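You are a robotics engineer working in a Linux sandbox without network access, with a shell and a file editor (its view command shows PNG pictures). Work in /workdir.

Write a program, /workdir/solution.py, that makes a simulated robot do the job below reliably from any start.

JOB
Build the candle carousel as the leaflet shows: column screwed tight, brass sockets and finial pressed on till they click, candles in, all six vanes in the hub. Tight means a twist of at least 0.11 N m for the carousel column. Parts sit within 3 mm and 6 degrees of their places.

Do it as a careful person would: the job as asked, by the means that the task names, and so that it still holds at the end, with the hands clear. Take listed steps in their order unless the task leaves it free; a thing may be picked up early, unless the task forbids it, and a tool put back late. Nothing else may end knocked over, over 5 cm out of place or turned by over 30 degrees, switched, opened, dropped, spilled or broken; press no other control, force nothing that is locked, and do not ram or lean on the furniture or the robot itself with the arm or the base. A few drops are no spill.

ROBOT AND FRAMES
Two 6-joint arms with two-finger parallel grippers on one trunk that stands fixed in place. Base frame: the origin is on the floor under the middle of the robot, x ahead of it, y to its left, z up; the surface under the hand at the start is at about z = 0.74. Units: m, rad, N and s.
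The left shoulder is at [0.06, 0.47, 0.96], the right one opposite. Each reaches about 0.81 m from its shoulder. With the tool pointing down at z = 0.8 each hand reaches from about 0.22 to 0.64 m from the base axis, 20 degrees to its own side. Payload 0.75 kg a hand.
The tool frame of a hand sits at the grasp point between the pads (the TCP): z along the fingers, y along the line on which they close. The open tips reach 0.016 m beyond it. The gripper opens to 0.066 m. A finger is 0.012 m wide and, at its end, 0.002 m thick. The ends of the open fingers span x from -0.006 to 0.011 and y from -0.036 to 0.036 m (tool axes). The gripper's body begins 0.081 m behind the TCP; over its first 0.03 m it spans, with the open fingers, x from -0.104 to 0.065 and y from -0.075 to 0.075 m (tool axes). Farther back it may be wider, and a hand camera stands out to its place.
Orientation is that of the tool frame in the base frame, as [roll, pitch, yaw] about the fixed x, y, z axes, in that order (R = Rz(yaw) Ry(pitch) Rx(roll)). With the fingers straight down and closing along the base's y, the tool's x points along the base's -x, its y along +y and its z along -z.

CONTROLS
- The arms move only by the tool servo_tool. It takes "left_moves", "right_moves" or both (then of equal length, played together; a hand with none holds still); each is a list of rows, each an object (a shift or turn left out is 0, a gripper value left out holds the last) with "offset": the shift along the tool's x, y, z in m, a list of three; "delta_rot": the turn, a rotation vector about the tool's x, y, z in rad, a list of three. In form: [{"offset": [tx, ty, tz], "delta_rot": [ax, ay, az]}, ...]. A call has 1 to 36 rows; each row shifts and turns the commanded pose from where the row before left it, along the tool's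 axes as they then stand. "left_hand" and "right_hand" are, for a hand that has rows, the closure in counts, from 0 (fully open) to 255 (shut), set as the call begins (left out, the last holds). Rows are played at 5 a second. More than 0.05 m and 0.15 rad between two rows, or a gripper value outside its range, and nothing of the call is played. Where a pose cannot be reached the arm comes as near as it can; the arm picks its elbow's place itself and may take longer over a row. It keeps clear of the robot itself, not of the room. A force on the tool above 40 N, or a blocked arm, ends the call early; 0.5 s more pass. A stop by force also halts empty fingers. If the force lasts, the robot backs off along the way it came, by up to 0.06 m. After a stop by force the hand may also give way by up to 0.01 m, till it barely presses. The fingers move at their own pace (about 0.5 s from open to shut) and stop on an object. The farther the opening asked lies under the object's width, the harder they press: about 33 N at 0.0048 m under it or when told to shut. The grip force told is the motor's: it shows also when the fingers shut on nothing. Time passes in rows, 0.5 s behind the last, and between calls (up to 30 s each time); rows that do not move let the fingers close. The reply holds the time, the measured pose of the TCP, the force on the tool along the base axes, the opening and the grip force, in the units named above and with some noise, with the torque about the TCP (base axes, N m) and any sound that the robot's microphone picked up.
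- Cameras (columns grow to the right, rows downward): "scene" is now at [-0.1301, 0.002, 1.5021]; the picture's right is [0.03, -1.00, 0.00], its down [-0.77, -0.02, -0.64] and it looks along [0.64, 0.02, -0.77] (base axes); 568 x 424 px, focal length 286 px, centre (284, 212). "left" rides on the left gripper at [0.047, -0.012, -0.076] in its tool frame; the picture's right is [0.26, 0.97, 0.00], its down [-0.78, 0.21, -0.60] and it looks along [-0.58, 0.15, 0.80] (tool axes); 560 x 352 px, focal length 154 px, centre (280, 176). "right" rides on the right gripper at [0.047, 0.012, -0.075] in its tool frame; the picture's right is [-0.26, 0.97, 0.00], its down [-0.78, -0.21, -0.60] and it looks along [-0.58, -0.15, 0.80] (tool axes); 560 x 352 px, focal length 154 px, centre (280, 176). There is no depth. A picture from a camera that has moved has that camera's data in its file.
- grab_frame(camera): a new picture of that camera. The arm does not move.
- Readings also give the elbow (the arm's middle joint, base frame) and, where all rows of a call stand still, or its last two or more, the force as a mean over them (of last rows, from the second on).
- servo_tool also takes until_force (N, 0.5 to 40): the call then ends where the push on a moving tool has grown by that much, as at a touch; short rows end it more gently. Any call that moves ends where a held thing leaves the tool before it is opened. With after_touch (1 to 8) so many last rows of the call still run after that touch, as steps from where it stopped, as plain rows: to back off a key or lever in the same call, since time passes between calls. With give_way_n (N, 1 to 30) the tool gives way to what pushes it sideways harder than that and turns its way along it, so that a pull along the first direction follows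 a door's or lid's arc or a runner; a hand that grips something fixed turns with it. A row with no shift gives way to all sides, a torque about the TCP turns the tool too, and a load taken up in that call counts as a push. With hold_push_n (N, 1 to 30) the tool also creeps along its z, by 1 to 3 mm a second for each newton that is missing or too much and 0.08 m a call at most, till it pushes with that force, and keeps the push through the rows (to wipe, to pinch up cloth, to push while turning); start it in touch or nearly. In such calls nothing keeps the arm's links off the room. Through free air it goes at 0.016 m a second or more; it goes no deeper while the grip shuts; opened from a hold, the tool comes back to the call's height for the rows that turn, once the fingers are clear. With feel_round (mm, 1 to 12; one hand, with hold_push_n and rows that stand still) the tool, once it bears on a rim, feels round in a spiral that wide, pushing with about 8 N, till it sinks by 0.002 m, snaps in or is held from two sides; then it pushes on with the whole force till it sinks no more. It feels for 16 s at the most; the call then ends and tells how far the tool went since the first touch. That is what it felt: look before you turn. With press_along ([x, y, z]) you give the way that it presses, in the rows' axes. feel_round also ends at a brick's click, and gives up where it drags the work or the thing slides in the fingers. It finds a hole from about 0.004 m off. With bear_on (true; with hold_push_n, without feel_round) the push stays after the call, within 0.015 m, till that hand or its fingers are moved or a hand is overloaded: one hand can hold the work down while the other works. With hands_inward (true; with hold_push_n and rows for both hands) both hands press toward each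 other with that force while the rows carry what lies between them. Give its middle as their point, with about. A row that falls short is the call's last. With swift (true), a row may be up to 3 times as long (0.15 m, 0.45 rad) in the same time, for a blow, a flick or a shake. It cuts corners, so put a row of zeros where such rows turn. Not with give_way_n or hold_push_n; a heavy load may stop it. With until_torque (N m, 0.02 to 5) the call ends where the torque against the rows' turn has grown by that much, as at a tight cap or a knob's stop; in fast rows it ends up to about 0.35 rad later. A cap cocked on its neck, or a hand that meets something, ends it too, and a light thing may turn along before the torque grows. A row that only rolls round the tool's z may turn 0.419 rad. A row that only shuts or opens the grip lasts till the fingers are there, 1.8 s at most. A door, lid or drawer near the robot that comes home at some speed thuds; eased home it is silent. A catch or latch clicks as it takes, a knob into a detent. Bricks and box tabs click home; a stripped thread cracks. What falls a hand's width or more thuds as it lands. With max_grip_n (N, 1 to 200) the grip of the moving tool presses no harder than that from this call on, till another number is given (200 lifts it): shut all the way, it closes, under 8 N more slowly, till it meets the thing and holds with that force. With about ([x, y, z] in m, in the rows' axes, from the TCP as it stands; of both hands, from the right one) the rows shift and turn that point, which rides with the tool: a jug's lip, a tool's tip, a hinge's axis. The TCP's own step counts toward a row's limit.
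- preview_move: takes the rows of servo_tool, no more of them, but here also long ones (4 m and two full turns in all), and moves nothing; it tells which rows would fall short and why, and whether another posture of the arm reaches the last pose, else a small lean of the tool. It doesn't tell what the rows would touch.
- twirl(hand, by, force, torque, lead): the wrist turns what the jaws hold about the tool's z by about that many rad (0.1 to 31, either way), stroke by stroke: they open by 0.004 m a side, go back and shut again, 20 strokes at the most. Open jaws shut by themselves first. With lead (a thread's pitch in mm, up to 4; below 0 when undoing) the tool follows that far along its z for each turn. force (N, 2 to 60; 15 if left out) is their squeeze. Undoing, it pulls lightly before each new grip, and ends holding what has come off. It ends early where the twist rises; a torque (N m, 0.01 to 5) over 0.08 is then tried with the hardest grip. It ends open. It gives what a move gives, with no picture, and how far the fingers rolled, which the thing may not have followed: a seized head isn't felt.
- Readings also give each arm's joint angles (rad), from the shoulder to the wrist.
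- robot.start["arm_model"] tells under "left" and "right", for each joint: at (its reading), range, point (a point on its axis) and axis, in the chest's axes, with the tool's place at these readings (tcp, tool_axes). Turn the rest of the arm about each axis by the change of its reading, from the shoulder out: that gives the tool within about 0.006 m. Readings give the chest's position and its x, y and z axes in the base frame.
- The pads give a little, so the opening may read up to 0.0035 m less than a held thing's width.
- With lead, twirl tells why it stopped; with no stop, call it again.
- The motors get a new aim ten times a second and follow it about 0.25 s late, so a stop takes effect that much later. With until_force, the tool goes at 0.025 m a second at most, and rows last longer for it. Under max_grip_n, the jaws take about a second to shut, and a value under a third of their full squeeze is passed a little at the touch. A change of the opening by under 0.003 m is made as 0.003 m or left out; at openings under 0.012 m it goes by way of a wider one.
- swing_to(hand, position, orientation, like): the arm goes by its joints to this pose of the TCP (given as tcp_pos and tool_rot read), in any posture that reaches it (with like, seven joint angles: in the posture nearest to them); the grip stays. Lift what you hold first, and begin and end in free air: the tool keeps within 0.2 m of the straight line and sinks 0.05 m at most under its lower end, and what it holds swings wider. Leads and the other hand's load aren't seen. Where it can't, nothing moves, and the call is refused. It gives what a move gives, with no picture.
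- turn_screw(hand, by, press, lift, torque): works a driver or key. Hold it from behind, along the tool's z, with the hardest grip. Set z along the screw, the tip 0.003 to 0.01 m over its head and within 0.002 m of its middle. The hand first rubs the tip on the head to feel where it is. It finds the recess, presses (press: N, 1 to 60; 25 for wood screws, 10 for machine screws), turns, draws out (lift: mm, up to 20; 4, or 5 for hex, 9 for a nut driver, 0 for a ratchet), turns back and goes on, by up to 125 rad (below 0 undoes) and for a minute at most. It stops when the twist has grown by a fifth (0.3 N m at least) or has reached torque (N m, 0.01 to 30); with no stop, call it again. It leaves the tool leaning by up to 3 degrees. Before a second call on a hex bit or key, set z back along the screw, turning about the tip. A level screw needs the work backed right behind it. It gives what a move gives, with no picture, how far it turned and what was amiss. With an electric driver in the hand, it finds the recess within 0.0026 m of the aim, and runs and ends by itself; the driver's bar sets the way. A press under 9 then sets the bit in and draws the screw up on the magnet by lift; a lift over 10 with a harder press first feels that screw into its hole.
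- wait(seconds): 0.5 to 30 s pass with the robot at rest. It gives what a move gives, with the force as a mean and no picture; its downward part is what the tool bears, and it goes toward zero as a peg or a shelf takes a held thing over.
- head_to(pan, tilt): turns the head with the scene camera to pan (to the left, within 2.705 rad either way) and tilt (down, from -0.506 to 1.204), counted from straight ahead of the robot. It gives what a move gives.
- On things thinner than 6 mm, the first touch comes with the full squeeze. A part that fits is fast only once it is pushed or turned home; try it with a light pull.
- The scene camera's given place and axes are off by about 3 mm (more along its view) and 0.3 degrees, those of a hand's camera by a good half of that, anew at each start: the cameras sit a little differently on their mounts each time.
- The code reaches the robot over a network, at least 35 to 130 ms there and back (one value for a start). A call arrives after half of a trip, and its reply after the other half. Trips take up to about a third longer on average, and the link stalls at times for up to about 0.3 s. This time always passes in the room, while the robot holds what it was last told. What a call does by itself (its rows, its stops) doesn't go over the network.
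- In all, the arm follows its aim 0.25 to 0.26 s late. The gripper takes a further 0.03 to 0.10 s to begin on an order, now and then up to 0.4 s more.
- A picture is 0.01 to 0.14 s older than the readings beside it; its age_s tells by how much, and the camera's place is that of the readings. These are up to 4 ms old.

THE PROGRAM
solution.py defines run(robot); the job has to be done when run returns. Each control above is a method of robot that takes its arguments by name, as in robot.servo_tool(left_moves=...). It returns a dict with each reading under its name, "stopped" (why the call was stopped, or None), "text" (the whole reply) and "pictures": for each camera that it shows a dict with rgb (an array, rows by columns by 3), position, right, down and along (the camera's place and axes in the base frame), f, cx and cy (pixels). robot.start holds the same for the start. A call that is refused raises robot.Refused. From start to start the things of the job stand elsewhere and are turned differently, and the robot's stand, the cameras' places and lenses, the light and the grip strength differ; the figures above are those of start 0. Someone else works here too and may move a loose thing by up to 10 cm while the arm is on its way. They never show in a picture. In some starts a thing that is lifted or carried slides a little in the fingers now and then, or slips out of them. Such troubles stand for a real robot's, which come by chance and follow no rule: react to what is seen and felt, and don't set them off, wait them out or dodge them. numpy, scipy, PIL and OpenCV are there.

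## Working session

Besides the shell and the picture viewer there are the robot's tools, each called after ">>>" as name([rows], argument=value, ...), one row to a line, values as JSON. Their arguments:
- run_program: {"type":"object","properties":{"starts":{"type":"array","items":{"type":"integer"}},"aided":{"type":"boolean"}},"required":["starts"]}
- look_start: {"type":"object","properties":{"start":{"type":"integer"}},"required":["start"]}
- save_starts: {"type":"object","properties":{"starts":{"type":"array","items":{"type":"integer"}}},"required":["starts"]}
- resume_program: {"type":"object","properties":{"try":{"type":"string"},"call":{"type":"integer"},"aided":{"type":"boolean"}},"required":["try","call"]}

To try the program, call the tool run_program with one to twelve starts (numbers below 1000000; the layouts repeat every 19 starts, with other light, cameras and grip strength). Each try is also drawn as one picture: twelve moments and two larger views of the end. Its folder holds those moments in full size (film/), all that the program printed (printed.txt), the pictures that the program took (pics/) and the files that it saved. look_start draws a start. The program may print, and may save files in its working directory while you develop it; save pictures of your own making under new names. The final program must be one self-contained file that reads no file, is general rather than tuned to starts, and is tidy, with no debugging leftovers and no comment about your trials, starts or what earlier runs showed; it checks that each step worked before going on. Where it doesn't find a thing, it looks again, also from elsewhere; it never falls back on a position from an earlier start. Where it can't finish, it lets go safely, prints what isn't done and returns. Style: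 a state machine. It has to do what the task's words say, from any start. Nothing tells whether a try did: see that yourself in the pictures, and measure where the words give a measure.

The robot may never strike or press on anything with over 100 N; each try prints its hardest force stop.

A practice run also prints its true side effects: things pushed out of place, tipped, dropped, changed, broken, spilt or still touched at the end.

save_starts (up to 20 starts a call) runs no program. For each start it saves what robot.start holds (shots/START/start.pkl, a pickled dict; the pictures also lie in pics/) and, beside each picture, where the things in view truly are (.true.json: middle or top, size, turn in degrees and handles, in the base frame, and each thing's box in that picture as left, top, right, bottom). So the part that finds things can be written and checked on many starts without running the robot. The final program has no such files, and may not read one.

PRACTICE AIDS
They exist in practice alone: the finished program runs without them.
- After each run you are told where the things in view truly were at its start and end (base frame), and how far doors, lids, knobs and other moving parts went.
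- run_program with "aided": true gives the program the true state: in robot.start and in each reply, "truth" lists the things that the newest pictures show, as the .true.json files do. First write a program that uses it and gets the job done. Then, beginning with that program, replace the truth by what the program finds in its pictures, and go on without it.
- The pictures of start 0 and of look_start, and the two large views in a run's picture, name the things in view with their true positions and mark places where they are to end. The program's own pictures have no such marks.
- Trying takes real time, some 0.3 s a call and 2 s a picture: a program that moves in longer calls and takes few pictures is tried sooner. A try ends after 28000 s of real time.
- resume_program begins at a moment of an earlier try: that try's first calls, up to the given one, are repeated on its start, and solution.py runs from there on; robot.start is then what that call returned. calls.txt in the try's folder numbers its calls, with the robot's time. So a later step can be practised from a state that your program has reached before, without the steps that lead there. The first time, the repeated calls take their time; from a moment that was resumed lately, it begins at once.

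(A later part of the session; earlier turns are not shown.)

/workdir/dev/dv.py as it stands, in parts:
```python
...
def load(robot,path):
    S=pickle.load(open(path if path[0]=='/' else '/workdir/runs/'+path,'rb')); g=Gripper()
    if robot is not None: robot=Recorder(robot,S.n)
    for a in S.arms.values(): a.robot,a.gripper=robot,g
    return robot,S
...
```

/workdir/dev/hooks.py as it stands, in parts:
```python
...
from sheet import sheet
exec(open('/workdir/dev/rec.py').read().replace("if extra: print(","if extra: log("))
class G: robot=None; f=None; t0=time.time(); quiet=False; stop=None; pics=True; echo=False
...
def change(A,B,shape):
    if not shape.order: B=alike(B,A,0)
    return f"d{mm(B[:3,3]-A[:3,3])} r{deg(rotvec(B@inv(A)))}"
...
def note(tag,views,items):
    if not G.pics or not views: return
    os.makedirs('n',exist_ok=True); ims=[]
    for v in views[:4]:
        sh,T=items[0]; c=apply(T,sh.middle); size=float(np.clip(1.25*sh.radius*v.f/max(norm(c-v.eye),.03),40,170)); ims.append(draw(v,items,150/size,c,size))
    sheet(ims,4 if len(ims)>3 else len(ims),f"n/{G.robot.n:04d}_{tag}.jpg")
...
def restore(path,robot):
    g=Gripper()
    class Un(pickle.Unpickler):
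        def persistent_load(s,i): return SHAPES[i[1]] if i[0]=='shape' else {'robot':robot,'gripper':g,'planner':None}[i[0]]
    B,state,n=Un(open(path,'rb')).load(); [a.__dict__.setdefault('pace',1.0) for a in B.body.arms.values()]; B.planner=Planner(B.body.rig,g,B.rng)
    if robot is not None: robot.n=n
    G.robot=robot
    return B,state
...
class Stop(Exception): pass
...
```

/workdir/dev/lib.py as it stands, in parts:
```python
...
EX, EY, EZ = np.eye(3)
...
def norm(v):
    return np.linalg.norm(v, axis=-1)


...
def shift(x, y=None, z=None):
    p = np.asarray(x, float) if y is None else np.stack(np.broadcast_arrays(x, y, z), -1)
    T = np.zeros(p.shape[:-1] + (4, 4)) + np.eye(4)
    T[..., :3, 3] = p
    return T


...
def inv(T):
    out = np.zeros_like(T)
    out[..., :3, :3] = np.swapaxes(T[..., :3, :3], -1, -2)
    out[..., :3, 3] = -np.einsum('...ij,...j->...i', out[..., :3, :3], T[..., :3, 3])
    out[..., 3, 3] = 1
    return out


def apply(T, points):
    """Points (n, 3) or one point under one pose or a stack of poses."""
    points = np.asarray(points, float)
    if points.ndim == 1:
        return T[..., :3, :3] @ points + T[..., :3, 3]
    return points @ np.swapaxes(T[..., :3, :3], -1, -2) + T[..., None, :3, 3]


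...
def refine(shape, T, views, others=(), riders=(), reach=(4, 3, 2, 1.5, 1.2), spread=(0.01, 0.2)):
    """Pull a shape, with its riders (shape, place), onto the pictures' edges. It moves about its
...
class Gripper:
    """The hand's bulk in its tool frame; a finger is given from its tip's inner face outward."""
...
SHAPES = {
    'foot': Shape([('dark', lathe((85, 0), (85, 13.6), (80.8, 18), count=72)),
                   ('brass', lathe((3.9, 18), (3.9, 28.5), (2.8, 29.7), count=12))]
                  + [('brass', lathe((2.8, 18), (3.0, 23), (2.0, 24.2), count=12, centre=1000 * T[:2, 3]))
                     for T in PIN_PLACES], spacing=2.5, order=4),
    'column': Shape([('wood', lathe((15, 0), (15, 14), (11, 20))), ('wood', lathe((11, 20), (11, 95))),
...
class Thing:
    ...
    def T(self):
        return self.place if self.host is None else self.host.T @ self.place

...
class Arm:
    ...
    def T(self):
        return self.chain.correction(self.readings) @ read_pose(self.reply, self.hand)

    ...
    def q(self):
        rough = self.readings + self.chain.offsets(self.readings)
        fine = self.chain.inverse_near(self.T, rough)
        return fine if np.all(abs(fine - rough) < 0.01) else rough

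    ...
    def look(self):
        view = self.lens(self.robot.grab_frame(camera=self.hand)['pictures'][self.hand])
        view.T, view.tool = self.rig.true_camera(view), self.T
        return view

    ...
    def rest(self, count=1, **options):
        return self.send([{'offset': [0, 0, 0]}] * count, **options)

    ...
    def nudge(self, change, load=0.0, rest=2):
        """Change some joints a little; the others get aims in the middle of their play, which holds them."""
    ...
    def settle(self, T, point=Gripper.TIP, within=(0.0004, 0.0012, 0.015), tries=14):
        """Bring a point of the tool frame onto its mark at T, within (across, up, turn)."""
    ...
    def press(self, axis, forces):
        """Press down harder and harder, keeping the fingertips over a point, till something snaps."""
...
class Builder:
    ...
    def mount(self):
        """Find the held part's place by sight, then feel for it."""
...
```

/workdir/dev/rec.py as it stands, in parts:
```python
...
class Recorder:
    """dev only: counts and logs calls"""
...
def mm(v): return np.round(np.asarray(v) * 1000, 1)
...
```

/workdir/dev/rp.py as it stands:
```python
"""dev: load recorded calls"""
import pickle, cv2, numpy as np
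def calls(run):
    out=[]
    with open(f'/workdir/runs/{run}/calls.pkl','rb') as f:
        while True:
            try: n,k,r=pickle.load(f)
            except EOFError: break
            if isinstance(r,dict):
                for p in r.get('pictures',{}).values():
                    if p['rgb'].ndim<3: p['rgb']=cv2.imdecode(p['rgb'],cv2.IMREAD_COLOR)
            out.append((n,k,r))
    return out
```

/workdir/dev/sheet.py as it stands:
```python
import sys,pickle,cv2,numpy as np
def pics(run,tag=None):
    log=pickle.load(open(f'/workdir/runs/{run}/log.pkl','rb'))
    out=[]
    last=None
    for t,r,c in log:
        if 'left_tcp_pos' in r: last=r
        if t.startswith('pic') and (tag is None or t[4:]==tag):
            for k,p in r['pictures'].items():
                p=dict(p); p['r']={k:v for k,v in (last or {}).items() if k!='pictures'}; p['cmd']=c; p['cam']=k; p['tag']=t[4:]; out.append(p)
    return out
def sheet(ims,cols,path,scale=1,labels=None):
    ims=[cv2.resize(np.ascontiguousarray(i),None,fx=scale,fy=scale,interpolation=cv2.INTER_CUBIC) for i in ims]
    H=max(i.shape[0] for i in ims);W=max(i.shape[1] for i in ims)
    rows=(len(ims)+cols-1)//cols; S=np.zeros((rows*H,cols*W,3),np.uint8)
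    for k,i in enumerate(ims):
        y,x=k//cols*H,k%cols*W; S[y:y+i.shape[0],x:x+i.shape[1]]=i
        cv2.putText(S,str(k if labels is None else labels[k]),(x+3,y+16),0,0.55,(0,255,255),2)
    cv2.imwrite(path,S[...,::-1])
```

```bash
cd /workdir/runs; cat /tmp/mem.txt; for s in 0 2 3 5 8 10; do echo "--- $s"; awk '/== mount socket/{f=1} /== choose|== mount candle/{f=0} f' 032_start$s/log.txt | grep -v "held\|==\|stops so" | awk '{ if($2=="press"){ if($3==5||$3==15||$3==25||$3==33||$0~/snap/) print } else print}' | cut -c1-100 | sed 's/tool \[.*//' | head -44; done
```

```text
  RSS     ELAPSED     TIME CMD
               total        used        free      shared  buff/cache   available
Mem:            3984        2093        1718          13         404        1891
Swap:              0           0           0
--- 0
363 down [-1.2 3.2 -0.2]
387 built foot 0.58 179 d[-0.1 0.5 -1. ] r[0. -0.1 0. ]
396 peck [0. 0.] [-2.9 3.1 1.7] 
397 press 5 [-3.3 3.3 -0.9] [-4.08 4.8  3.89] 
399 press 15 [-3.1 3. -2.7] [-7.47 6.61 19.41] 
401 press 25 [-2.8 2.9 -3.1] [-6.58 7.01 25.71] 
403 press 33 [-2.2 2.5 -3.1] [-10.09 10.83 33.87] 
410 check socket 0.75 163 d[-2.6 1.9 -1. ] r[1.1 -0.4 0. ] TRUE d[-7.2 5.3 1.2] tilt 0
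470 built foot 0.54 149 d[0.8 -0.6 0.3] r[0.1 0. 0. ]
480 peck [0. 0.] [-2.1 1.4 0.5] 
481 press 5 [-2.  1.2 0.5] [-3.2  2.8  7.34] 
483 press 15 [-1.5 1.8 -0.1] [-6.75 5.99 17.42] 
485 press 25 [-1.6 2.1 -0.2] [1.9 -0.31 22.21] 
487 press 33 [-1.5 2. -0.4] [-4.51 4.88 30.94] 
494 check socket 0.77 167 d[-1.8 1.8 -1.2] r[-0.4 1.2 0. ] TRUE d[-6.  6.1 0.8] tilt 0
504 reseat 18.9 0.5656844935009606 TRUE d[-4.  5.1 1.8] tilt 1
505 press 5 [-0.9 1.5 0.1] [3.67 -3.21 0.28] 
507 press 15 [-2.4 3. -0.3] [0.23 -0.21 0.71] 
509 press 25 [-2.5 2.6 -1.8] [-6.95 6.38 14.89] 
511 press 33 [-1.8 2.3 -2. ] [-10.91  8.9  23.7 ] 
518 check socket 0.64 169 d[-2.3 3.5 -1.4] r[3.6 1.8 0. ] TRUE d[-7.  7.1 0.8] tilt 0
562 down [0.2 0.8 -0.5]
585 built foot 0.58 152 d[0.1 -0. -0. ] r[-0.  0. -0.5]
596 peck [0. 0.] [-0.8 1.  0.2] 
597 press 5 [-0.4 0.7 0.2] [-3.43 3.55 8.48] 
599 press 15 [-0.4 1.2 -0.1] [-4.92 4.9 17.66] 
601 press 25 [-0.3 1. -0.8] [-5.  3.83 23.89] 
603 press 33 [-0.3 1.2 -0.7] [0.86 -0.11 29.07] 
610 check socket 0.75 191 d[-0.3 0.8 -0.7] r[0.9 -0.2 0. ] TRUE d[-5.2 4.7 0.8] tilt 0
661 built foot 0.57 142 d[-0.4 -0.6 0.4] r[-0.  0.  0.7]
671 peck [0. 0.] [-2.9 2.5 0.5] 
672 press 5 [-3.2 2.5 -0.5] [-2.3  2.58 7.47] 
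674 press 15 [-2.6 3. -2.8] [-8.86 6.66 19.83] 
676 press 25 [-2.5 3.2 -2.8] [-3.97 3.32 25.99] 
685 built foot 0.62 146 d[0.3 -0.1 -0.1] r[-0.  0.  0.2]
696 peck [0. 0.] [-0.7 0.8 0.2] 
697 press 5 [-2.1 1.7 -2.1] [-0.24 0.31 3.64] 
699 press 15 [-1.8 1.8 -2.3] [-5.54 4.2 17.92] 
701 press 25 [-1.7 1.9 -2.2] [-1.4  1.64 24.2 ] 
711 down [0.6 2.3 -0.3]
735 built foot 0.62 165 d[-0.1 -0.1 -0.3] r[-0.  0. -0.4]
743 peck [0. 0.] [-2.4 2.4 -0.5] 
744 press 5 [-2.4 2.4 -0.5] [-2.09 2.92 6.52] 
746 press 15 [-2.2 2.4 -2.6] [-6.64 7.4 19.86] 
--- 2
396 built foot 0.6 148 d[2.1 -1.2 0.5] r[0.  0.1 -0.7]
403 peck [0. 0.] [-1.2 -1.3 2. ] 
404 press 5 [-1.3 -1.8 -1.1] [-5.66 -4.63 7.15] 
406 press 15 [-1.2 -1.5 -3.9] [-8.7 -8.22 20.51] 
408 press 25 [-1. -1.5 -4. ] [-4.08 -4.15 26.16] 
410 press 33 [-0.9 -1.5 -4.1] [-7.27 -6.81 33.16] 
417 check socket 0.67 196 d[-0.6 -1.1 -0.4] r[-1.6 1.2 0. ] TRUE d[-7.2 1.9 0.6] tilt 0
426 reseat 19.5 0.9954294252572675 TRUE d[-5.2 3.9 1.6] tilt 2
427 press 5 [0. -0.1 2.6] [1.9  1.6 -0.06] 
429 press 15 [-1.8 -1.2 0.4] [-0.63 -0.49 1.32] 
431 press 25 [-2.2 -2.2 -2. ] [-3.32 -2.62 8.82] 
433 press 33 [-1.7 -2. -2.1] [-10.13 -9.37 22.01] 
440 check socket 0.7 153 d[1.7 -0.2 0.8] r[0.7 0.5 0. ] TRUE d[-4.2 2.9 0.6] tilt 0
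446 reseat 19.1 0.29143665556205767 TRUE d[-4.2 1.9 1.6] tilt 0
447 press 5 [0.7 0.1 -0.2] [3.03 2.68 -0.22] 
449 press 15 [-1.7 -1.9 -3.2] [4.1 3.03 4.87] 
451 press 25 [-1.7 -1.9 -3.2] [-2.52 -2.69 11.23] 
453 press 33 [-1.4 -1.7 -3.2] [-7.42 -6.63 20.23] 
460 check socket 0.64 184 d[3. -0.6 -0.3] r[-1. -1. -0.] TRUE d[-3.2 2.9 0.6] tilt 0
472 reseat 18.7 0.04821908636645439 TRUE d[-5.2 -0.1 0.6] tilt 0
473 press 5 [-1.4 -0.8 -1.2] [-3.36 -2.35 1.07] 
475 press 15 [-1.4 -1.2 -2.1] [-5.37 -3.81 9.49] 
477 press 25 [-1.2 -1.1 -2.1] [-1.58 -2.05 19.66] 
479 press 33 [-1. -1. -2.1] [-3.21 -3.66 25.79] 
486 check socket 0.7 150 d[0.3 -0.7 -0. ] r[0.5 0.7 0. ] TRUE d[-6.2 1.9 0.6] tilt 0
497 reseat 18.7 0.004060067630754228 TRUE d[-5.2 1.9 1.6] tilt 0
498 press 5 [-1.1 -0.8 -0.2] [-0.46 -0.39 0.13] 
500 press 15 [-1.2 -1. -0.4] [2.59 2.24 6.83] 
502 press 25 [-1.5 -1.1 -2.5] [1.54 0.75 18.02] 
504 press 33 [-1.3 -1. -2.6] [-0.65 -0.53 24.37] 
511 check socket 0.67 157 d[-0.8 -1.6 0.7] r[0.6 0.3 0. ] TRUE d[-7.2 0.9 0.6] tilt 0
533 built foot 0.6 170 d[0.6 0.3 0.1] r[0.  0. -0.1]
547 peck [0. 0.] [-2.1 -0.8 -1.2] 
548 press 5 [-1.9 -0.9 -1.2] [-0.87 -0.74 8.7 ] 
550 press 15 [-1.9 -0.6 -3.3] [-3.85 -3.21 18.39] 
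552 press 25 [-1.8 -0.8 -4.1] [1.91 2.52 24.7 ] 
554 press 33 [-1.8 -0.7 -4.2] [-5.5 -4.38 31.3 ] 
561 check socket 0.69 169 d[-1.6 -0.4 0.4] r[-1.5 -1.1 -0. ] TRUE d[-8.7 1.8 0.4] tilt 0
591 built foot 0.57 153 d[-1.3 -1.  0.3] r[-0.  0.  1.6]
609 peck [0. 0.] [5.6 5.2 16.1] 
610 press 5 [5.9 5. 15.3] [-5.25 -8.52 31.55] 
620 built foot 0.17 141 d[2.9 1.6 -0.1] r[0. -0. -1.5]
631 built foot 0.54 332 d[0. -0.1 0.4] r[-0.  0. -0.4]
637 down [-0.1 1. -3. ]
--- 3
309 built foot 0.48 166 d[1.8 4.5 -0.5] r[0. -0.1 2.3]
322 peck [0. 0.] [-1. -1.5 1.6] 
323 press 5 [-2.4 -3.1 -2.6] [-1.14 -2.04 3.36] 
325 press 15 [-1.8 -2.2 -2.6] [-11.04 -12.39 21.52] 
327 press 25 [-1.2 -2.4 -3.4] [-4.16 -4.99 23.4 ] 
329 press 33 [-1. -2.2 -3.3] [-7.98 -9.22 30.93] 
336 check socket 0.72 154 d[-2.2 -0.4 -2. ] r[-2. -0.1 -0. ] TRUE d[-12.6 -1.9  0.4] tilt 0
364 built foot 0.57 154 d[-0.  0.4 0.6] r[-0.1 0.1 -0.4]
375 peck [0. 0.] [1.3 0.3 1.4] 
376 press 5 [-0.1 -0.5 -2.2] [-0.45 -0.45 2.84] 
378 press 15 [0. -0.2 -2.4] [2.03 0.52 16.78] 
380 press 25 [0.1 -0.3 -2.2] [2.88 1.14 23.71] 
382 press 33 [-0.2 -0.7 -4.4] [6.52 3.39 31.16] 
389 check socket 0.63 214 d[-1.5 0.2 -1.5] r[-0.1 0.9 -0. ] TRUE d[-11.2 -0.8 -0.1] tilt 0
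439 built foot 0.61 152 d[-0.7 0.3 -0.5] r[-0.1 0.  1. ]
457 peck [0. 0.] [2.4 3.5 11.9] 
458 press 5 [3.  3.9 11.6] [-4.24 -5.83 18.79] 
460 press 15 [-2.7 0.2 -4.3] [-4.3 -2.5 29.7] 
462 press 25 [-2.4 0.3 -4.3] [-6.23 -3.19 35.59] 
471 down [-2.3 3.6 -3. ]
507 built foot 0.23 155 d[0.6 1.4 -0.1] r[0. -0. 0.]
529 built foot 0.6 604 d[0. -0.  0.8] r[-0.  0.  0.6]
537 built foot 0.61 146 d[-0.1 0.3 -0.3] r[-0. -0. -0.1]
545 peck [0. 0.] [-2. -1.7 4.6] 
546 press 5 [-2.2 -1.8 4.6] [2.91 1.68 16.7 ] 
548 press 15 [-2. -1.9 4.4] [-7.19 -5.82 19.91] 
561 peck [0. 0.] [0.5 -0.2 3.1] 
562 press 5 [0.4 -0.4 2.3] [1.01 0.87 7.77] 
564 press 15 [-0.2 -0.8 0.3] [5.05 2.69 16.82] 
566 press 25 [-0.3 -1.9 -1.5] [3.68 1.81 25.43] 
568 press 33 [-0.6 -2.2 -1.4] [2.01 -0.53 29.17] 
575 check socket 0.6 187 d[-0.4 -1.2 0.4] r[-0.8 2. -0. ] TRUE d[20.8 47.7 0. ] tilt 0
602 built foot 0.59 159 d[0. 0.3 0.2] r[-0. 0. -0.]
610 peck [0. 0.] [1.2 0.6 5. ] 
611 press 5 [1.1 0.6 4.9] [0.28 0.6 7.35] 
613 press 15 [0.7 0.7 3.3] [4.48 4.08 14.65] 
615 press 25 [0.5 -0.  0.7] [5.11 3.53 21.5 ] snap
622 check socket 0.7 174 d[0.7 -1.2 0. ] r[-4.4 -1.3 0. ] snap TRUE d[-9.2 -1.9 0.8] tilt 4
--- 5
350 built foot 0.64 169 d[1.3 4.1 -1.4] r[0. -0.1 1.2]
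361 peck [0. 0.] [-0.7 -0.2 -0.1] 
362 press 5 [-1. -0.2 -2. ] [-1.35 -1.61 3.55] 
364 press 15 [-1. -0. -2.8] [-4.24 -4.04 15.87] 
366 press 25 [-1.1 -0.2 -5.1] [-1.05 -0.44 20.4 ] 
368 press 33 [-1. -0.2 -5.4] [-1.5 -1.49 28.68] 
375 check socket 0.73 187 d[-0.6 0.2 0.3] r[-0.9 -0.5 0. ] TRUE d[5.2 -1.7 0.8] tilt 0
382 reseat 19.2 0.40526696153192376 TRUE d[6.2 -1.7 1.8] tilt 1
383 press 5 [1. -1.1 0.8] [-0.23 0.44 1. ] 
385 press 15 [0.3 -1.6 -0.3] [0.92 -0.35 4.5 ] 
387 press 25 [-0.5 -2.7 -4.3] [-1.64 -3.25 16.09] 
389 press 33 [-0.4 -2.5 -4.4] [-4.78 -7.37 25. ] 
396 check socket 0.73 185 d[-1.2 -0.8 -0.2] r[-2. -0.6 0. ] TRUE d[5.2 -2.7 0.8] tilt 0
404 reseat 18.9 0.501649598619593 TRUE d[6.2 -1.7 1.8] tilt 0
405 press 5 [0.2 -0.3 -3.3] [-4.75 -5.22 4.99] 
407 press 15 [0.6 -0. -3.7] [0.99 1.16 20.78] 
409 press 25 [0.6 0. -3.9] [0.09 -0.05 27.35] 
411 press 33 [0.7 -0.1 -4.1] [5.45 5.78 35.86] 
418 check socket 0.75 170 d[1.3 0.8 0.1] r[-1.8 -1.1 0. ] TRUE d[7.2 -0.7 0.8] tilt 0
425 reseat 18.9 0.2665453598607189 TRUE d[6.2 -1.7 1.8] tilt 0
426 press 5 [-0.1 -0.3 0.5] [1.28 2.66 0.92] 
428 press 15 [-2. -3.1 -2.8] [2.36 2.63 4.5 ] 
430 press 25 [-1.7 -3.2 -3.9] [-4.97 -5.31 20.43] 
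432 press 33 [-1.3 -2.9 -4.2] [-9.44 -11.11 27.41] 
439 check socket 0.73 192 d[-1.3 -2.7 0.3] r[-2. -0.3 0. ] TRUE d[4.2 -4.7 0.8] tilt 0
448 reseat 18.9 0.5971546812190875 TRUE d[6.2 -1.7 1.8] tilt 1
449 press 5 [0.5 0.3 2.2] [3.68 4.15 0. ] 
451 press 15 [-1.6 -2.2 -0.9] [1.59 1.56 0.92] 
453 press 25 [-2.2 -2.8 -4.1] [-6.76 -7.53 11.94] 
455 press 33 [-1.6 -2.5 -4.3] [-11.71 -13.1  23.24] 
462 check socket 0.76 172 d[0.1 -3.2 0.1] r[-2.4 -1.3 0. ] TRUE d[6.2 -4.7 0.8] tilt 0
484 built foot 0.66 158 d[0.7 0.8 0.1] r[0. -0. -0.]
493 peck [0. 0.] [-1.3 -2.7 -0.4] 
494 press 5 [-1.3 -2.9 -1.8] [-6.62 -5.37 6.71] 
496 press 15 [-0.9 -3. -2.8] [-7.53 -7.33 19.45] 
498 press 25 [-0.9 -3.1 -5.3] [-1.34 -2.21 23.72] 
500 press 33 [-0.6 -2.7 -5.7] [-8.96 -8.22 32.72] 
507 check socket 0.76 169 d[0. -3.  0.4] r[-1.3 -0.3 0. ] TRUE d[-54.4 58.5  0.8] tilt 0
594 built foot 0.65 141 d[0.5 0.7 -0.3] r[-0. -0. 1.]
612 peck [0. 0.] [3.3 3.8 10.3] 
613 press 5 [3.5 3.6 10.2] [-5.27 -6.21 21.31] 
623 built foot 0.62 132 d[2.6 2.4 -0. ] r[0. -0. -0.4]
629 peck [0. 0.] [-2.7 -2.3 -2.9] 
630 press 5 [-1.8 -1.9 -2.8] [-14.28 -13.54 22.84] 
--- 8
377 down [-2.6 0.7 -1.5]
400 built foot 0.62 179 d[4.9 -0.7 0.1] r[-0.  0. -0.8]
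412 peck [0. 0.] [-2.2 1.5 1.5] 
413 press 5 [-3.4 2.7 -2.5] [-2.28 2.35 2.6 ] 
415 press 15 [-3.  2.2 -4.8] [-9.62 8.58 19.59] 
417 press 25 [-3.  2.3 -4.9] [-2.82 2.21 26.56] 
419 press 33 [-2.8 2. -5. ] [-11.54  9.28 32.74] 
426 check socket 0.61 170 d[-3.1 2.6 -0.3] r[3.7 1.9 -0. ] TRUE d[1.8 5.2 0.5] tilt 0
471 built foot 0.52 167 d[0.5 -0.2 -0.1] r[0. -0.  2.2]
479 peck [0. 0.] [-3.6 2.6 1.1] 
480 press 5 [-3.7 2.8 -1.2] [-6.11 3.63 4.83] 
482 press 15 [-2.5 3.1 -3.2] [-13.47  9.66 21.64] 
484 press 25 [-2.4 2.9 -3.2] [-7.32 5.67 25.94] 
494 down [-2.1 0.9 -1.7]
518 built foot 0.59 164 d[0.6 -0.5 0.1] r[-0.  0. -0.6]
526 peck [0. 0.] [-0.7 1.2 -1.7] 
527 press 5 [-0.  0.8 -1.8] [-7.92 7.87 9. ] 
529 press 15 [-0.5 0.3 -2.7] [-6.85 7.03 18.35] 
531 press 25 [-0.3 0.2 -5. ] [-6.38 5.95 23.61] 
541 built foot 0.61 175 d[0.3 -0.3 -0.1] r[0. -0.  0.2]
546 peck [0. 0.] [-0.2 0.3 -0.5] 
547 press 5 [-0.5 1. -4.1] [-6.99 6.2  6.03] 
549 press 15 [-0.1 0.9 -4.3] [-7.51 7.56 18.76] 
551 press 25 [-0.  0.9 -4.3] [-2.38 2.88 24.57] 
553 press 33 [-0.1 0.9 -4.3] [-4.21 4.36 29.53] 
560 check socket 0.69 155 d[2.8 -2.1 -0.3] r[-0.6 -1.6 0. ] TRUE d[6.6 1.1 0.7] tilt 0
--- 10
298 built foot 0.64 159 d[0.8 4.9 0.2] r[-0.  0. -1.2]
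310 peck [0. 0.] [-1.4 -1.3 2. ] 
311 press 5 [-1.6 -2.1 -1.7] [-4.94 -5.52 3.82] 
313 press 15 [-1.3 -2.1 -2.2] [-6.24 -6.19 19.03] 
315 press 25 [-1.3 -2.7 -4.4] [-0.62 -0.19 22.28] 
317 press 33 [-1. -2.3 -4.7] [-6.1 -7.4 31.62] 
324 check socket 0.77 168 d[-0.2 -2.6 0.4] r[-0.5 -0.3 0. ] TRUE d[-2.1 -2.  0.2] tilt 0
351 down [-1.8 -2.5 -1. ]
380 down [1.7 0.5 -1. ]
404 down [-1.1 -0.7 -0.6]
430 built foot 0.68 156 d[0.  0.8 -0.3] r[0. -0. -0.]
440 peck [0. 0.] [0.6 1. 1.7] 
441 press 5 [-0.6 -0.4 -1.5] [-0.7 -0.88 2.5 ] 
443 press 15 [-0.6 -0.2 -2.1] [-0.9 -0.49 17.64] 
445 press 25 [-0.6 -0.3 -3.4] [1.59 2.82 20.96] 
447 press 33 [-1. -0.7 -4.8] [1.19 3.42 26.85] 
454 check socket 0.69 174 d[-0.6 -0.7 0.2] r[-2. -2.1 -0. ] TRUE d[64.5 -60.8  0.4] tilt 0
461 reseat 19.0 0.027221676620285507 TRUE d[64.5 -60.8  0.4] tilt 0
462 press 5 [-0.6 1.3 1.1] [0.83 0.5 0.19] 
464 press 15 [-2.1 -1.4 -3.3] [1.49 2.25 6.43] 
466 press 25 [-1.7 -1.3 -3.4] [-2.74 -2.91 24.34] 
468 press 33 [-1.8 -1.2 -3.1] [-5.19 -7.48 26.08] 
475 check socket 0.7 195 d[-2.3 -1. -0.7] r[-1.7 0.1 0. ] TRUE d[64.5 -60.8  0.4] tilt 0
481 reseat 19.0 0.7819347118234725 TRUE d[64.5 -60.8  0.4] tilt 0
482 press 5 [1.3 1.9 -2.3] [3.37 4.5 3.87] 
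484 press 15 [0.6 0.9 -2.2] [6.58 8.9 11.02] 
486 press 25 [-0.1 0.1 -2.1] [8.24 10.87 16.08] 
488 press 33 [-0.4 -0.4 -2.1] [5.92 9.14 23.77] 
495 check socket 0.7 157 d[-1.3 0.1 -0.3] r[-1.3 -1.4 -0. ] TRUE d[63.5 -60.8  0.4] tilt 0
503 reseat 19.0 0.06473981156371525 TRUE d[63.5 -60.8  0.4] tilt 0
504 press 5 [0.3 2.7 1.2] [2.3 2.43 0.81] 
506 press 15 [-1.7 -0.5 -3. ] [1.82 1.82 12.25] 
508 press 25 [-1.6 -0.5 -3. ] [-3.92 -5.39 20.32] 
510 press 33 [-1.4 -0.4 -3.1] [-4.44 -4.47 25.08] 
517 check socket 0.68 191 d[-2.4 -0.3 -0.8] r[-1.7 0.8 0. ] TRUE d[63.5 -60.8  0.4] tilt 0
538 built foot 0.65 156 d[-0.3 -0.7 0.2] r[-0.  0. -0.1]
546 peck [0. 0.] [-0.2 -0.4 -1. ] 
547 press 5 [-0.1 -0.5 -2.1] [0.44 0.42 3.82] 
549 press 15 [-0. -0.7 -2.8] [-0.75 -1.11 18.45] 
551 press 25 [-0.1 -0.9 -4.8] [-0.79 -0.8 23.55] 
553 press 33 [-0.1 -1. -4.9] [1.38 1.69 30.01] 
560 check socket 0.66 191 d[-0.2 -1.5 -0.7] r[-1. -3.1 -0. ] TRUE d[-3.2 -0.7 0.1] tilt 0
652 built foot 0.69 141 d[-0.3 -0.5 0.1] r[0. 0. 1.2]
663 peck [0. 0.] [-1. -2.3 -1. ] 
```

```bash
cd /workdir/dev; ls ../runs/032_start5/s | tr '\n' ' '; grep -A14 "^350 built" ../runs/032_start5/log.txt | cut -c1-100; cat > /workdir/solution.py <<'E'
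import sys; sys.path.insert(0,'/workdir/dev')
from hooks import *
def run(robot):
    G.robot=robot=Recorder(robot,1)
    B,state=restore('/workdir/runs/032_start5/s/0344_mount.pkl',robot)
    arm=B.arm; ims=[]; cv=[]
    def show(tag,axis):
        v=arm.look(); l=copy.copy(v); l.T,l.hiders=arm.seat,[]
        f=refine(arm.load[0],arm.load[1],[l],reach=(4,3,2,1.5,1.2),spread=(0.003,0.0001,0.003,0.003,0.05,0.003))
        t=min([t for t in robot.truth if 'socket' in t['name']],key=lambda t:norm(np.array(t['centre'])-B.slot.middle))
        print(tag,mm(apply(arm.T,Gripper.TIP)-axis),arm.force,'held',round(f.score,2),change(arm.load[1],f.T,arm.load[0]),t['centre'][2],t['foot_top_z'],t['tilt'],arm.heard,arm.opening)
        ims.append(cv2.resize(v.rgb[90:200,200:350,::-1],None,fx=2,fy=2,interpolation=cv2.INTER_CUBIC))
    def sink(point,level):
        W=arm.T; axis=apply(W,Gripper.TIP)-(apply(W,point)[2]-B.slot.T[2,3])*EZ; h=apply(W,point)[2]-B.slot.T[2,3]
        show('start',axis)
        for z in (5,3,1,-1):
            arm.settle(shift(0,0,z/1000-h)@W,point,(0.001,0.0007,0.03),tries=1); show(z,axis)
        for F in (3,6,10,14,18,21,24,28,32):
            arm.press(axis,(F,)); show(f'F{F}',axis)
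        arm.nudge(np.zeros(6)); show('ease',axis); arm.rest(4,opening=0.034); show('open',axis)
        cv2.imwrite('a.png',np.vstack([np.hstack(ims[i:i+4]) for i in range(0,16,4)]))
        raise Stop()
    arm.sink=sink
    try: B.run(B.mount)
    except Stop: pass
E
```

```text
0065_choose.pkl 0089_choose.pkl 0112_choose.pkl 0139_choose.pkl 0160_mount.pkl 0187_choose.pkl 0187_screw.pkl 0293_choose.pkl 0330_choose.pkl 0344_mount.pkl 0462_choose.pkl 0478_mount.pkl 0507_recover.pkl 0510_choose.pkl 0537_choose.pkl 0570_choose.pkl 0588_mount.pkl 0615_recover.pkl 0617_mount.pkl 0635_recover.pkl 0637_mount.pkl 0648_choose.pkl 0664_mount.pkl 0724_recover.pkl 0727_choose.pkl 0752_choose.pkl 0766_mount.pkl 0796_choose.pkl 0811_mount.pkl 0830_recover.pkl 350 built foot 0.64 169 d[1.3 4.1 -1.4] r[0. -0.1 1.2]
361 peck [0. 0.] [-0.7 -0.2 -0.1] tool [0.3 -0.7 0. ]
362 press 5 [-1. -0.2 -2. ] [-1.35 -1.61 3.55] 
363 press 10 [-0.8 -0. -2.2] [-0.43 -0.11 11.22] 
364 press 15 [-1. -0. -2.8] [-4.24 -4.04 15.87] 
365 press 20 [-1. -0.1 -3.1] [-3.54 -3.66 19.19] 
366 press 25 [-1.1 -0.2 -5.1] [-1.05 -0.44 20.4 ] 
367 press 29 [-1. -0.2 -5.3] [-2.54 -1.97 25.35] 
368 press 33 [-1. -0.2 -5.4] [-1.5 -1.49 28.68] 
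371 == check socket 784s
375 check socket 0.73 187 d[-0.6 0.2 0.3] r[-0.9 -0.5 0. ] TRUE d[5.2 -1.7 0.8] tilt 0
375 == reseat socket 787s
382 reseat 19.2 0.40526696153192376 TRUE d[6.2 -1.7 1.8] tilt 1
383 press 5 [1. -1.1 0.8] [-0.23 0.44 1. ] 
384 press 10 [0.8 -1.3 0.4] [-0.68 -0.33 2. ] 
```

>>> resume_program(try="032_start5", call=344, aided=true)

```text
start 5: the program crashed; ended at 603 s after 0 calls; force stops 0; side effects: cc cup2 is still touched; picture: runs/033_start5/film.png
truly, at the start (base frame, m): carousel foot middle [0.553, 0.03, 0.766], turned -90.0 degrees; chime candle middle [0.393, -0.3, 0.79], turned -90.0 degrees; chime candle middle [0.463, -0.3, 0.79], turned -90.0 degrees; chime candle middle [0.533, -0.3, 0.79], turned -90.0 degrees; chime candle middle [0.603, -0.3, 0.79], turned -90.0 degrees; fan hub middle [0.517, -0.219, 0.761], turned 114.0 degrees; fan vane middle [0.413, 0.35, 0.764], turned 0.0 degrees; fan vane middle [0.413, 0.275, 0.764], turned 0.0 degrees; fan vane middle [0.358, 0.176, 0.756], turned 15.0 degrees; fan vane middle [0.565, 0.427, 0.75], turned -177.0 degrees; fan vane middle [0.412, 0.46, 0.746], turned 141.0 degrees; fan vane middle [0.568, 0.2, 0.764], turned 0.0 degrees; carousel column middle [0.34, -0.17, 0.762], turned 84.0 degrees; candle socket middle [0.307, 0.059, 0.753], turned -150.0 degrees; candle socket middle [0.657, -0.377, 0.753], turned 171.0 degrees; candle socket middle [0.559, -0.132, 0.763], turned -15.0 degrees
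truly, at the end (base frame, m): carousel foot middle [0.415, -0.153, 0.766], turned 75.0 degrees; chime candle middle [0.393, -0.3, 0.79], turned -90.0 degrees; chime candle middle [0.463, -0.3, 0.79], turned -90.0 degrees; fan hub middle [0.566, -0.219, 0.761], turned 146.0 degrees; fan vane middle [0.413, 0.35, 0.764], turned 0.0 degrees; fan vane middle [0.413, 0.275, 0.764], turned 0.0 degrees; fan vane middle [0.358, 0.175, 0.756], turned 15.0 degrees; fan vane middle [0.565, 0.428, 0.75], turned -179.0 degrees; fan vane middle [0.412, 0.46, 0.746], turned 141.0 degrees; fan vane middle [0.568, 0.2, 0.764], turned 0.0 degrees; carousel column middle [0.415, -0.153, 0.86], turned 41.0 degrees; candle socket middle [0.307, 0.059, 0.753], turned -151.0 degrees; candle socket middle [0.657, -0.377, 0.753], turned 171.0 degrees; candle socket middle [0.405, -0.023, 0.785], turned -8.0 degrees; brass finial middle [0.348, -0.034, 0.759], turned 156.0 degrees; candle carousel work board middle [0.498, 0.03, 0.753], turned -90.0 degrees
Traceback (most recent call last):
  File "solution.py", line 24, in run
    try: B.run(B.mount)
         ~~~~~^^^^^^^^^
  File "/workdir/dev/lib.py", line 1832, in run
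    checkpoint(self, state)  #dev
    ~~~~~~~~~~^^^^^^^^^^^^^
  File "/workdir/dev/hooks.py", line 60, in checkpoint
    if name in('choose','mount','screw','inspect','recover') and G.pics: os.makedirs('s',exist_ok=True); dump(B,name,f's/{G.robot.n:04d}_{name}.pkl')
                                                                                                         ~~~~^^^^^^^^^^^^^^^^^^^^^^^^^^^^^^^^^^^^^^^^
  File "/workdir/dev/hooks.py", line 48, in dump
    with open(path,'wb') as f: Pk(f).dump((B,state,G.robot.n))
                               ~~~~~~~~~~^^^^^^^^^^^^^^^^^^^^^
AttributeError: Can't get local object 'run.<locals>.sink'
```

```bash
cd /workdir; sed -i 's/    arm.sink=sink/    arm.sink=sink; G.pics=False/' solution.py
```

```text
(no output)
```

>>> resume_program(try="032_start5", call=344, aided=true)

```text
start 5: the program ran to its end; ended at 648 s after 46 calls; force stops 0; side effects: cc column is still touched; picture: runs/034_start5/film.png
truly, at the start (base frame, m): carousel foot middle [0.553, 0.03, 0.766], turned -90.0 degrees; chime candle middle [0.393, -0.3, 0.79], turned -90.0 degrees; chime candle middle [0.463, -0.3, 0.79], turned -90.0 degrees; chime candle middle [0.533, -0.3, 0.79], turned -90.0 degrees; chime candle middle [0.603, -0.3, 0.79], turned -90.0 degrees; fan hub middle [0.517, -0.219, 0.761], turned 114.0 degrees; fan vane middle [0.413, 0.35, 0.764], turned 0.0 degrees; fan vane middle [0.413, 0.275, 0.764], turned 0.0 degrees; fan vane middle [0.358, 0.176, 0.756], turned 15.0 degrees; fan vane middle [0.565, 0.427, 0.75], turned -177.0 degrees; fan vane middle [0.412, 0.46, 0.746], turned 141.0 degrees; fan vane middle [0.568, 0.2, 0.764], turned 0.0 degrees; carousel column middle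 [0.34, -0.17, 0.762], turned 84.0 degrees; candle socket middle [0.307, 0.059, 0.753], turned -150.0 degrees; candle socket middle [0.657, -0.377, 0.753], turned 171.0 degrees; candle socket middle [0.559, -0.132, 0.763], turned -15.0 degrees
truly, at the end (base frame, m): carousel foot middle [0.414, -0.154, 0.766], turned 75.0 degrees; chime candle middle [0.393, -0.3, 0.79], turned -90.0 degrees; chime candle middle [0.463, -0.3, 0.79], turned -90.0 degrees; chime candle middle [0.533, -0.3, 0.79], turned -90.0 degrees; chime candle middle [0.603, -0.3, 0.79], turned -90.0 degrees; fan hub middle [0.566, -0.219, 0.761], turned 146.0 degrees; fan vane middle [0.413, 0.35, 0.764], turned 0.0 degrees; fan vane middle [0.413, 0.275, 0.764], turned 0.0 degrees; fan vane middle [0.358, 0.175, 0.756], turned 15.0 degrees; fan vane middle [0.565, 0.428, 0.75], turned -179.0 degrees; fan vane middle [0.412, 0.46, 0.746], turned 141.0 degrees; fan vane middle [0.568, 0.2, 0.764], turned 0.0 degrees; carousel column middle [0.414, -0.154, 0.86], turned 41.0 degrees; candle socket middle [0.307, 0.059, 0.753], turned -151.0 degrees; candle socket middle [0.657, -0.377, 0.753], turned 171.0 degrees; candle socket middle [0.416, -0.091, 0.781], turned -100.0 degrees
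start [0.  0.  8.6] [-2.17 -2.46  1.12] held 0.62 d[0.  0.  0.5] r[0.  0.9 0. ] 0.793 [0.78, 0.806] 1  0.0186
5 [0.3 0.3 4.1] [-3.45 -3.62  1.03] held 0.62 d[0.1 0.  0.5] r[0.  1.1 0. ] 0.788 [0.775, 0.801] 1  0.0186
3 [-0.3  0.2  2.6] [ 3.41  4.17 -0.24] held 0.61 d[0.1 0.  0.3] r[0.  0.9 0. ] 0.787 [0.774, 0.799] 1  0.0186
1 [ 0.4 -0.   2. ] [ 3.81  3.96 -0.12] held 0.62 d[0.1 0.  0.4] r[0. 1. 0.] 0.786 [0.773, 0.799] 1  0.0186
-1 [-0.  -0.7 -0.2] [ 3.63  4.27 -0.45] held 0.62 d[0.1 0.  0.5] r[0.  1.1 0. ] 0.784 [0.771, 0.797] 1  0.0186
F3 [-0.4 -0.2 -0.9] [ 0.79  0.73 -0.5 ] held 0.64 d[0.1 0.  0.4] r[0.  0.9 0. ] 0.783 [0.77, 0.796] 1  0.0186
F6 [-1.4 -0.6 -1.9] [1.61 1.22 0.22] held 0.63 d[0.2 0.  0.4] r[-0.   1.1  0. ] 0.782 [0.769, 0.795] 1  0.0186
F10 [-1.7 -0.9 -2.4] [1.19 1.45 6.53] held 0.63 d[0.1 0.  0.5] r[-0.  1.  0.] 0.782 [0.769, 0.795] 1  0.0186
F14 [-1.8 -0.7 -2.8] [ 4.69  4.48 12.38] held 0.62 d[-0.5  0.   0.7] r[-0.  -0.1 -0. ] 0.781 [0.769, 0.794] 0  0.0186
F18 [-1.9 -0.8 -2.9] [ 3.39  2.58 14.18] held 0.61 d[-0.5  0.   0.8] r[-0.   0.1 -0. ] 0.781 [0.769, 0.794] 0  0.0186
F21 [-2.  -0.8 -3. ] [ 7.07  6.78 17.45] held 0.61 d[-0.5  0.   0.6] r[-0.  -0.3 -0. ] 0.781 [0.769, 0.794] 0  0.0186
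F24 [-2.1 -0.9 -3.2] [ 6.55  6.49 19.1 ] held 0.62 d[-0.5  0.   0.4] r[-0.  0. -0.] 0.781 [0.769, 0.794] 0  0.0186
F28 [-2.2 -0.9 -4.2] [ 6.93  6.63 19.43] held 0.64 d[-0.5  0.  -0.6] r[-0.   0.1 -0. ] 0.781 [0.769, 0.794] 0  0.0186
F32 [-2.8 -1.4 -5.9] [ 6.59  6.85 25.79] held 0.64 d[-0.7  0.  -1.6] r[-0.  -0.7 -0. ] 0.781 [0.769, 0.794] 0  0.0186
ease [-2.6 -1.4 -5. ] [-2.55 -1.81 -0.17] held 0.63 d[-0.8  0.  -1.7] r[-0. -1. -0.] 0.782 [0.769, 0.794] 0  0.0186
open [-2.7 -1.2 -5. ] [ 0.03  0.74 -0.82] held 0.61 d[-0.9  0.1 -2. ] r[-0.  -1.9 -0. ] 0.781 [0.769, 0.794] 0  0.0336
```

```bash
cd /workdir/runs; grep -h "stroke [345678]" 032_start*/log.txt | cut -c1-120; for s in 10; do echo "--- $s"; awk '/plan candle/{f=1} f' 032_start$s/log.txt | grep -v "==\|stops so" | cut -c1-110 | sed 's/tool \[.*//' | head -70; done
```

```text
282 stroke 3 107.8 24.0 [-0.2 -1.7] [0.06 0.02 0.06 0.04 0.05 0.02 0.06 0.06 0.06]
313 stroke 4 109.4 25.1 [2.2 -1. ] [0.03 0.04 0.06 0.06 0.06 0.13 0.46 0.5 0.34]
245 stroke 3 107.9 24.2 [0.4 -0.4] [0.06 0.06 0.  0.04 0.06 0.06 0.03 0.04 0.04]
273 stroke 4 109.0 23.8 [-0.5 0.3] [0.03 0.02 0.01 0.06 0.06 0.14 0.42 0.48 0.34]
328 stroke 3 107.1 23.0 [0.6 -0.3] [0.06 0.02 0.08 0.06 0.04 0.06 0.06 0.06 0.06]
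354 stroke 4 105.4 22.6 [1.7 -0. ] [0.01 0.05 0.07 0.07 0.04 0.02 0.07 0.04 0.26]
369 stroke 5 105.1 22.2 [1.4 -0.5] [0.07 0.04 0.02 0.07 0.04 0.26 0.26 0.34 0.28]
228 stroke 3 113.9 24.6 [1.5 -1.6] [0.02 0.05 0.02 0.05 0.06 0.04 0.04 0.03 0.02]
255 stroke 4 112.6 25.3 [2. 2.1] [0.02 0.05 0.06 0.05 0.06 0.14 0.53 0.5 0.54]
265 stroke 3 106.6 24.3 [1.7 -0.2] [0.06 0.06 0.06 0.04 0.02 0.06 0.06 0.04 0.05]
290 stroke 4 108.3 25.0 [1.9 1.1] [0.03 0.02 0.06 0.02 0.02 0.06 0.52 0.5 0.43]
267 stroke 3 108.1 24.5 [-0.9 -3.1] [0.06 0.07 0.06 0.05 0.04 0.07 0.06 0.04 0.06]
292 stroke 4 104.8 23.4 [2.1 -2. ] [0.04 0.04 0.03 0.03 0.02 0.08 0.16 0.41 0.39]
--- 10
680 plan candle 0.3 w13.0 R15@[-105 -330]t0(0.1) R15(0.1)
686 refit candle [(1.49)] d[0.4 0.1 0.6] r[-0.2 -0.2 -0. ]
686 plan candle -0.7 w13.0 R15@[-105 -330]t0(-0.9) R15(0.1)
690 close 0.7 0.76 d[0.1 0.1 -0. ] r[-0.1 -0.1 -0. ]
694 shut [0.4 0.1 0.2] width 11.8 13.0
696 held 0.55 76 d[-0.2 -0.2 0.4] r[0.2 1.3 -0.1] w 11.8
702 held 0.76 74 d[-0.1 -0.2 0. ] r[0.2 0.5 -0.1] w 11.8
702 built socket 0.74 286 d[0.2 -2.8 -0.6] r[0. 0. -0.]
711 peck [0. 0.] [-0.6 -0.1 10.3] 
713 slide 4.0 [0.3 0.8 4.9] [-2.93 -1.37 -1.01]
717 sunk 0.0 [-6.47 -4.8  5.97]
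724 check candle 0.8 102 d[-0.2 -1.  0.6] r[-0.4 -0.1 0. ] TRUE d[-1.8 -1.  1.4] tilt 0
724 plan candle 0.2 w13.0 R0@[-35 -330]t0(0.0) R0(0.1)
730 refit candle [(1.5)] d[0.1 0. 1. ] r[-0.1 0.1 0. ]
730 plan candle -0.8 w13.0 R0@[-35 -330]t0(-1.0) R0(0.1)
734 close 0.68 0.67 d[0.1 -0.1 -0.2] r[0.1 -0. -0. ]
736 shut [0.3 0.3 -0.6] width 11.9 13.0
738 held 0.7 61 d[-0.3 -0.  0. ] r[0. -1.5 0. ] w 11.8
744 held 0.79 59 d[-0.4 -0.1 -0.4] r[0. -0.7 0. ] w 11.8
744 built socket 0.29 288 d[-0.1 1.5 -0.1] r[-0. -0. 0.]
755 built foot 0.71 289 d[0. -0.  0.4] r[0.  0. -0.3]
761 held 0.8 59 d[-0. -0. -0.] r[0. -0.1 0. ] w 11.8
761 built socket 0.21 321 d[-1.1 -0.3 0. ] r[-0. -0. 0.]
772 built foot 0.67 276 d[0.1 -0.  0.6] r[0. 0. 1.2]
778 held 0.82 59 d[-0. -0. -0.1] r[0. -0. 0.] w 11.8
778 built socket 0.23 299 d[0.3 0.5 0.4] r[-0. 0. 0.]
788 built foot 0.67 293 d[-0. -0.  0.5] r[0. -0.  1.6]
790 held 0.82 59 d[0.2 -0.  0. ] r[0. 0.1 0. ] w 11.8
795 down [0.2 0.5 0.5]
798 plan candle 0.2 w13.0 R0@[80 -230]t0(0.0) R0(0.1)
804 refit candle [(1.64)] d[-0.5 -0.1 0.4] r[0.1 -0.3 -0. ]
804 plan candle -0.9 w13.0 R0@[80 -230]t0(-1.0) R0(0.1)
808 close 0.72 0.73 d[0.3 -0.2 0. ] r[0.1 -0.2 0. ]
811 shut [-0.8 0.1 0.5] width 11.9 13.0
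813 held 0.74 63 d[-0.1 0.1 0.2] r[-0.1 -0.7 -0. ] w 11.9
819 held 0.8 63 d[-0.1 0.1 0.1] r[-0.1 -0.2 -0. ] w 11.9
819 built socket 0.23 318 d[0.2 0.5 0.3] r[-0. -0. -0.]
829 built foot 0.68 288 d[0.1 0. 0.5] r[0. -0. -0.3]
835 held 0.8 62 d[-0.1 -0.  0.3] r[0. 0.2 0. ] w 11.9
835 built socket 0.71 306 d[1.5 1. -0.9] r[-0. -0. -0.]
842 peck [0. 0.] [-0.1 -0.4 13. ] 
852 peck [0.5 0.8] [-0.2 -0.2 9.4] 
853 slide 4.0 [-0.4 0.4 3. ] [-2.52 -3.46 1.4 ]
855 sunk 1.6 [0.17 -0.11 8.06]
862 check candle 0.72 97 d[1. -0.8 1.7] r[-0.3 -1.7 -0. ] TRUE d[-1.6 -0.5 1.6] tilt 0
862 plan candle 0.2 w13.0 R15@[35 -330]t0(0.1) R15(0.1)
868 refit candle [(1.45)] d[-0.1 -0.1 1.2] r[0. -0.3 -0. ]
868 plan candle -0.8 w13.0 R15@[35 -330]t0(-0.9) R15(0.1)
872 close 0.68 0.69 d[0.1 0.1 -0.2] r[0.1 -0.1 0. ]
874 shut [0.7 -0.2 0.3] width 11.8 13.0
876 held 0.48 77 d[-1.7 -0.1 0.5] r[-0. -2.3 0. ] w 11.8
882 held 0.69 77 d[-0.3 -0.  0.2] r[0. -1.5 -0. ] w 11.8
882 built socket 0.26 283 d[-0.2 -0.1 -1. ] r[0. -0. 0.]
893 built foot 0.68 279 d[-0. -0.1 0.5] r[0. 0. 0.5]
899 held 0.81 76 d[-0.4 -0.  0.3] r[0. -0.9 -0. ] w 11.8
899 built socket 0.21 277 d[1.2 -0.2 0.3] r[0. 0. -0.]
910 built foot 0.69 307 d[0.1 -0.1 0.3] r[0. 0. 0.8]
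916 held 0.68 76 d[0.2 -0. -0. ] r[0.1 0.1 -0. ] w 11.8
916 built socket 0.21 273 d[0.9 -0.3 0.1] r[0. -0. -0.]
927 built foot 0.66 278 d[0.1 -0.1 0.6] r[-0. 0. -0.]
929 held 0.81 75 d[-0.4 -0.  0.3] r[0. -0.4 -0. ] w 11.8
933 down [-0.2 -0.9 -0.6]
936 plan candle 0.2 w13.0 R15@[76 -224]t0(0.1) R15(0.1)
942 refit candle [(1.62)] d[-1.5 0.1 0.2] r[0.1 -0.2 -0. ]
942 plan candle -0.8 w13.0 R15@[74 -224]t0(-0.9) R15(0.1)
946 close 0.74 0.74 d[0.1 0. 0. ] r[0.1 -0.1 0. ]
948 shut [-0.5 -0.8 0.2] width 11.9 13.0
950 held 0.81 80 d[-2. -0.1 -0.5] r[0.1 -0.9 -0. ] w 11.9
956 held 0.77 81 d[0.3 -0. -0.3] r[0.1 0.3 -0. ] w 11.9
956 built socket 0.23 283 d[0.3 -0.8 -0.9] r[0. -0. -0.]
```

```bash
cd /workdir/dev; grep -c crack ../runs/032_start*/log.txt | tr '\n' ' '; cat > t_hit.py <<'E'
import rp,glob,sys
from hooks import *
for run,calls in (('032_start2',(403,547,609)),('032_start3',(322,375,457,610)),('032_start5',(361,493,612)),('032_start0',(396,480,596,671)),('032_start8',(412,479)),('032_start10',(310,440,546,663))):
    C=rp.calls(run)
    for n in calls:
        p=sorted(f for f in glob.glob(f'/workdir/runs/{run}/s/*mount.pkl') if int(f.split('/')[-1][:4])<n)[-1]
        class R: n=0
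        g=Gripper.__new__(Gripper)
        class Un(pickle.Unpickler):
            def persistent_load(s,i): return SHAPES[i[1]] if i[0]=='shape' else None
        B=Un(open(p,'rb')).load()[0]; arm=B.arm; arm.note(C[n][2]); T=arm.T; col=B.bench.parts[1].T
        P=apply(inv(T)@col,[[0,0,.1805],[0,0,.139],[0,0,.102]])
        print(run[4:],n,arm.hand,'needle top',mm(P[0]),'washer',mm(P[1]),'q',arm.q.round(2))
E
python3 t_hit.py
```

```text
../runs/032_start0/log.txt:0 ../runs/032_start10/log.txt:0 ../runs/032_start2/log.txt:0 ../runs/032_start3/log.txt:0 ../runs/032_start5/log.txt:0 ../runs/032_start8/log.txt:0 start2 403 right needle top [  55.9  -42.9 -144.8] washer [  54.8  -42.3 -103.4] q [0.66 0.85 1.1  0.03 1.2  1.42]
start2 547 right needle top [ -37.9  -42.6 -150.7] washer [ -38.5  -42.6 -109.2] q [0.82 0.84 1.13 0.01 1.16 1.63]
start2 609 right needle top [ -30.8   44.3 -134.3] washer [-31.9  44.1 -92.8] q [ 0.66  0.6   1.54  0.01  1.03 -0.14]
start3 322 right needle top [ -45.2  -44.6 -149.8] washer [ -45.6  -44.5 -108.3] q [0.77 0.87 1.06 0.01 1.21 1.67]
start3 375 right needle top [  52.1  -42.8 -147.4] washer [  51.2  -43.2 -105.9] q [0.6  0.89 1.03 0.02 1.22 1.42]
start3 457 right needle top [ -31.2   44.2 -138.5] washer [-33.   43.4 -97. ] q [ 0.59  0.63  1.48  0.01  1.07 -0.16]
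start3 610 right needle top [ -40.1  -40.6 -145.4] washer [ -40.4  -40.6 -103.9] q [ 0.73  0.57  1.62 -0.    0.95 -0.49]
start5 361 right needle top [ -41.7  -46.9 -150.6] washer [ -42.3  -46.5 -109.1] q [0.81 0.77 1.27 0.02 1.12 1.66]
start5 493 right needle top [ -37.4   44.5 -149.7] washer [ -38.8   43.8 -108.3] q [ 0.67  0.77  1.26 -0.04  1.12 -1.65]
start5 612 right needle top [ -34.2   47.8 -139. ] washer [-33.8  47.3 -97.5] q [ 0.63  0.52  1.7   0.02  0.91 -0.08]
start0 396 left needle top [ -43.5   37.8 -148.9] washer [ -43.6   37.4 -107.4] q [0.8  0.81 1.2  0.   1.15 1.72]
start0 480 left needle top [ -38.4  -42.7 -152.8] washer [ -39.6  -42.3 -111.3] q [ 0.66  0.82  1.18 -0.03  1.15 -1.66]
start0 596 left needle top [ -39.9  -42.9 -152.4] washer [ -40.4  -42.5 -110.9] q [ 0.66  0.83  1.17 -0.02  1.16 -1.68]
start0 671 left needle top [ -38.6   43.6 -151.2] washer [ -39.2   44.2 -109.7] q [ 0.64  0.56  1.68 -0.02  0.92 -1.6 ]
start8 412 left needle top [ -38.5   44.  -147.9] washer [ -39.3   43.9 -106.4] q [0.76 0.86 1.07 0.02 1.2  1.66]
start8 479 left needle top [ -39.9  -42.3 -149.3] washer [ -40.6  -41.6 -107.8] q [ 0.62  0.88  1.06 -0.02  1.22 -1.63]
start10 310 right needle top [ -37.    44.3 -147.6] washer [ -38.1   43.9 -106.1] q [ 0.81  0.74  1.32 -0.03  1.09 -1.69]
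start10 440 right needle top [ -41.2  -42.5 -148.3] washer [ -41.9  -42.6 -106.8] q [0.95 0.75 1.3  0.02 1.09 1.71]
start10 546 right needle top [ -39.   -44.1 -150.4] washer [ -39.9  -43.8 -108.9] q [ 0.99  0.53  1.73 -0.    0.9   0.14]
start10 663 right needle top [ -37.7   44.3 -152.2] washer [ -39.3   44.1 -110.7] q [ 0.78  0.53  1.73  0.    0.92 -0.13]
```

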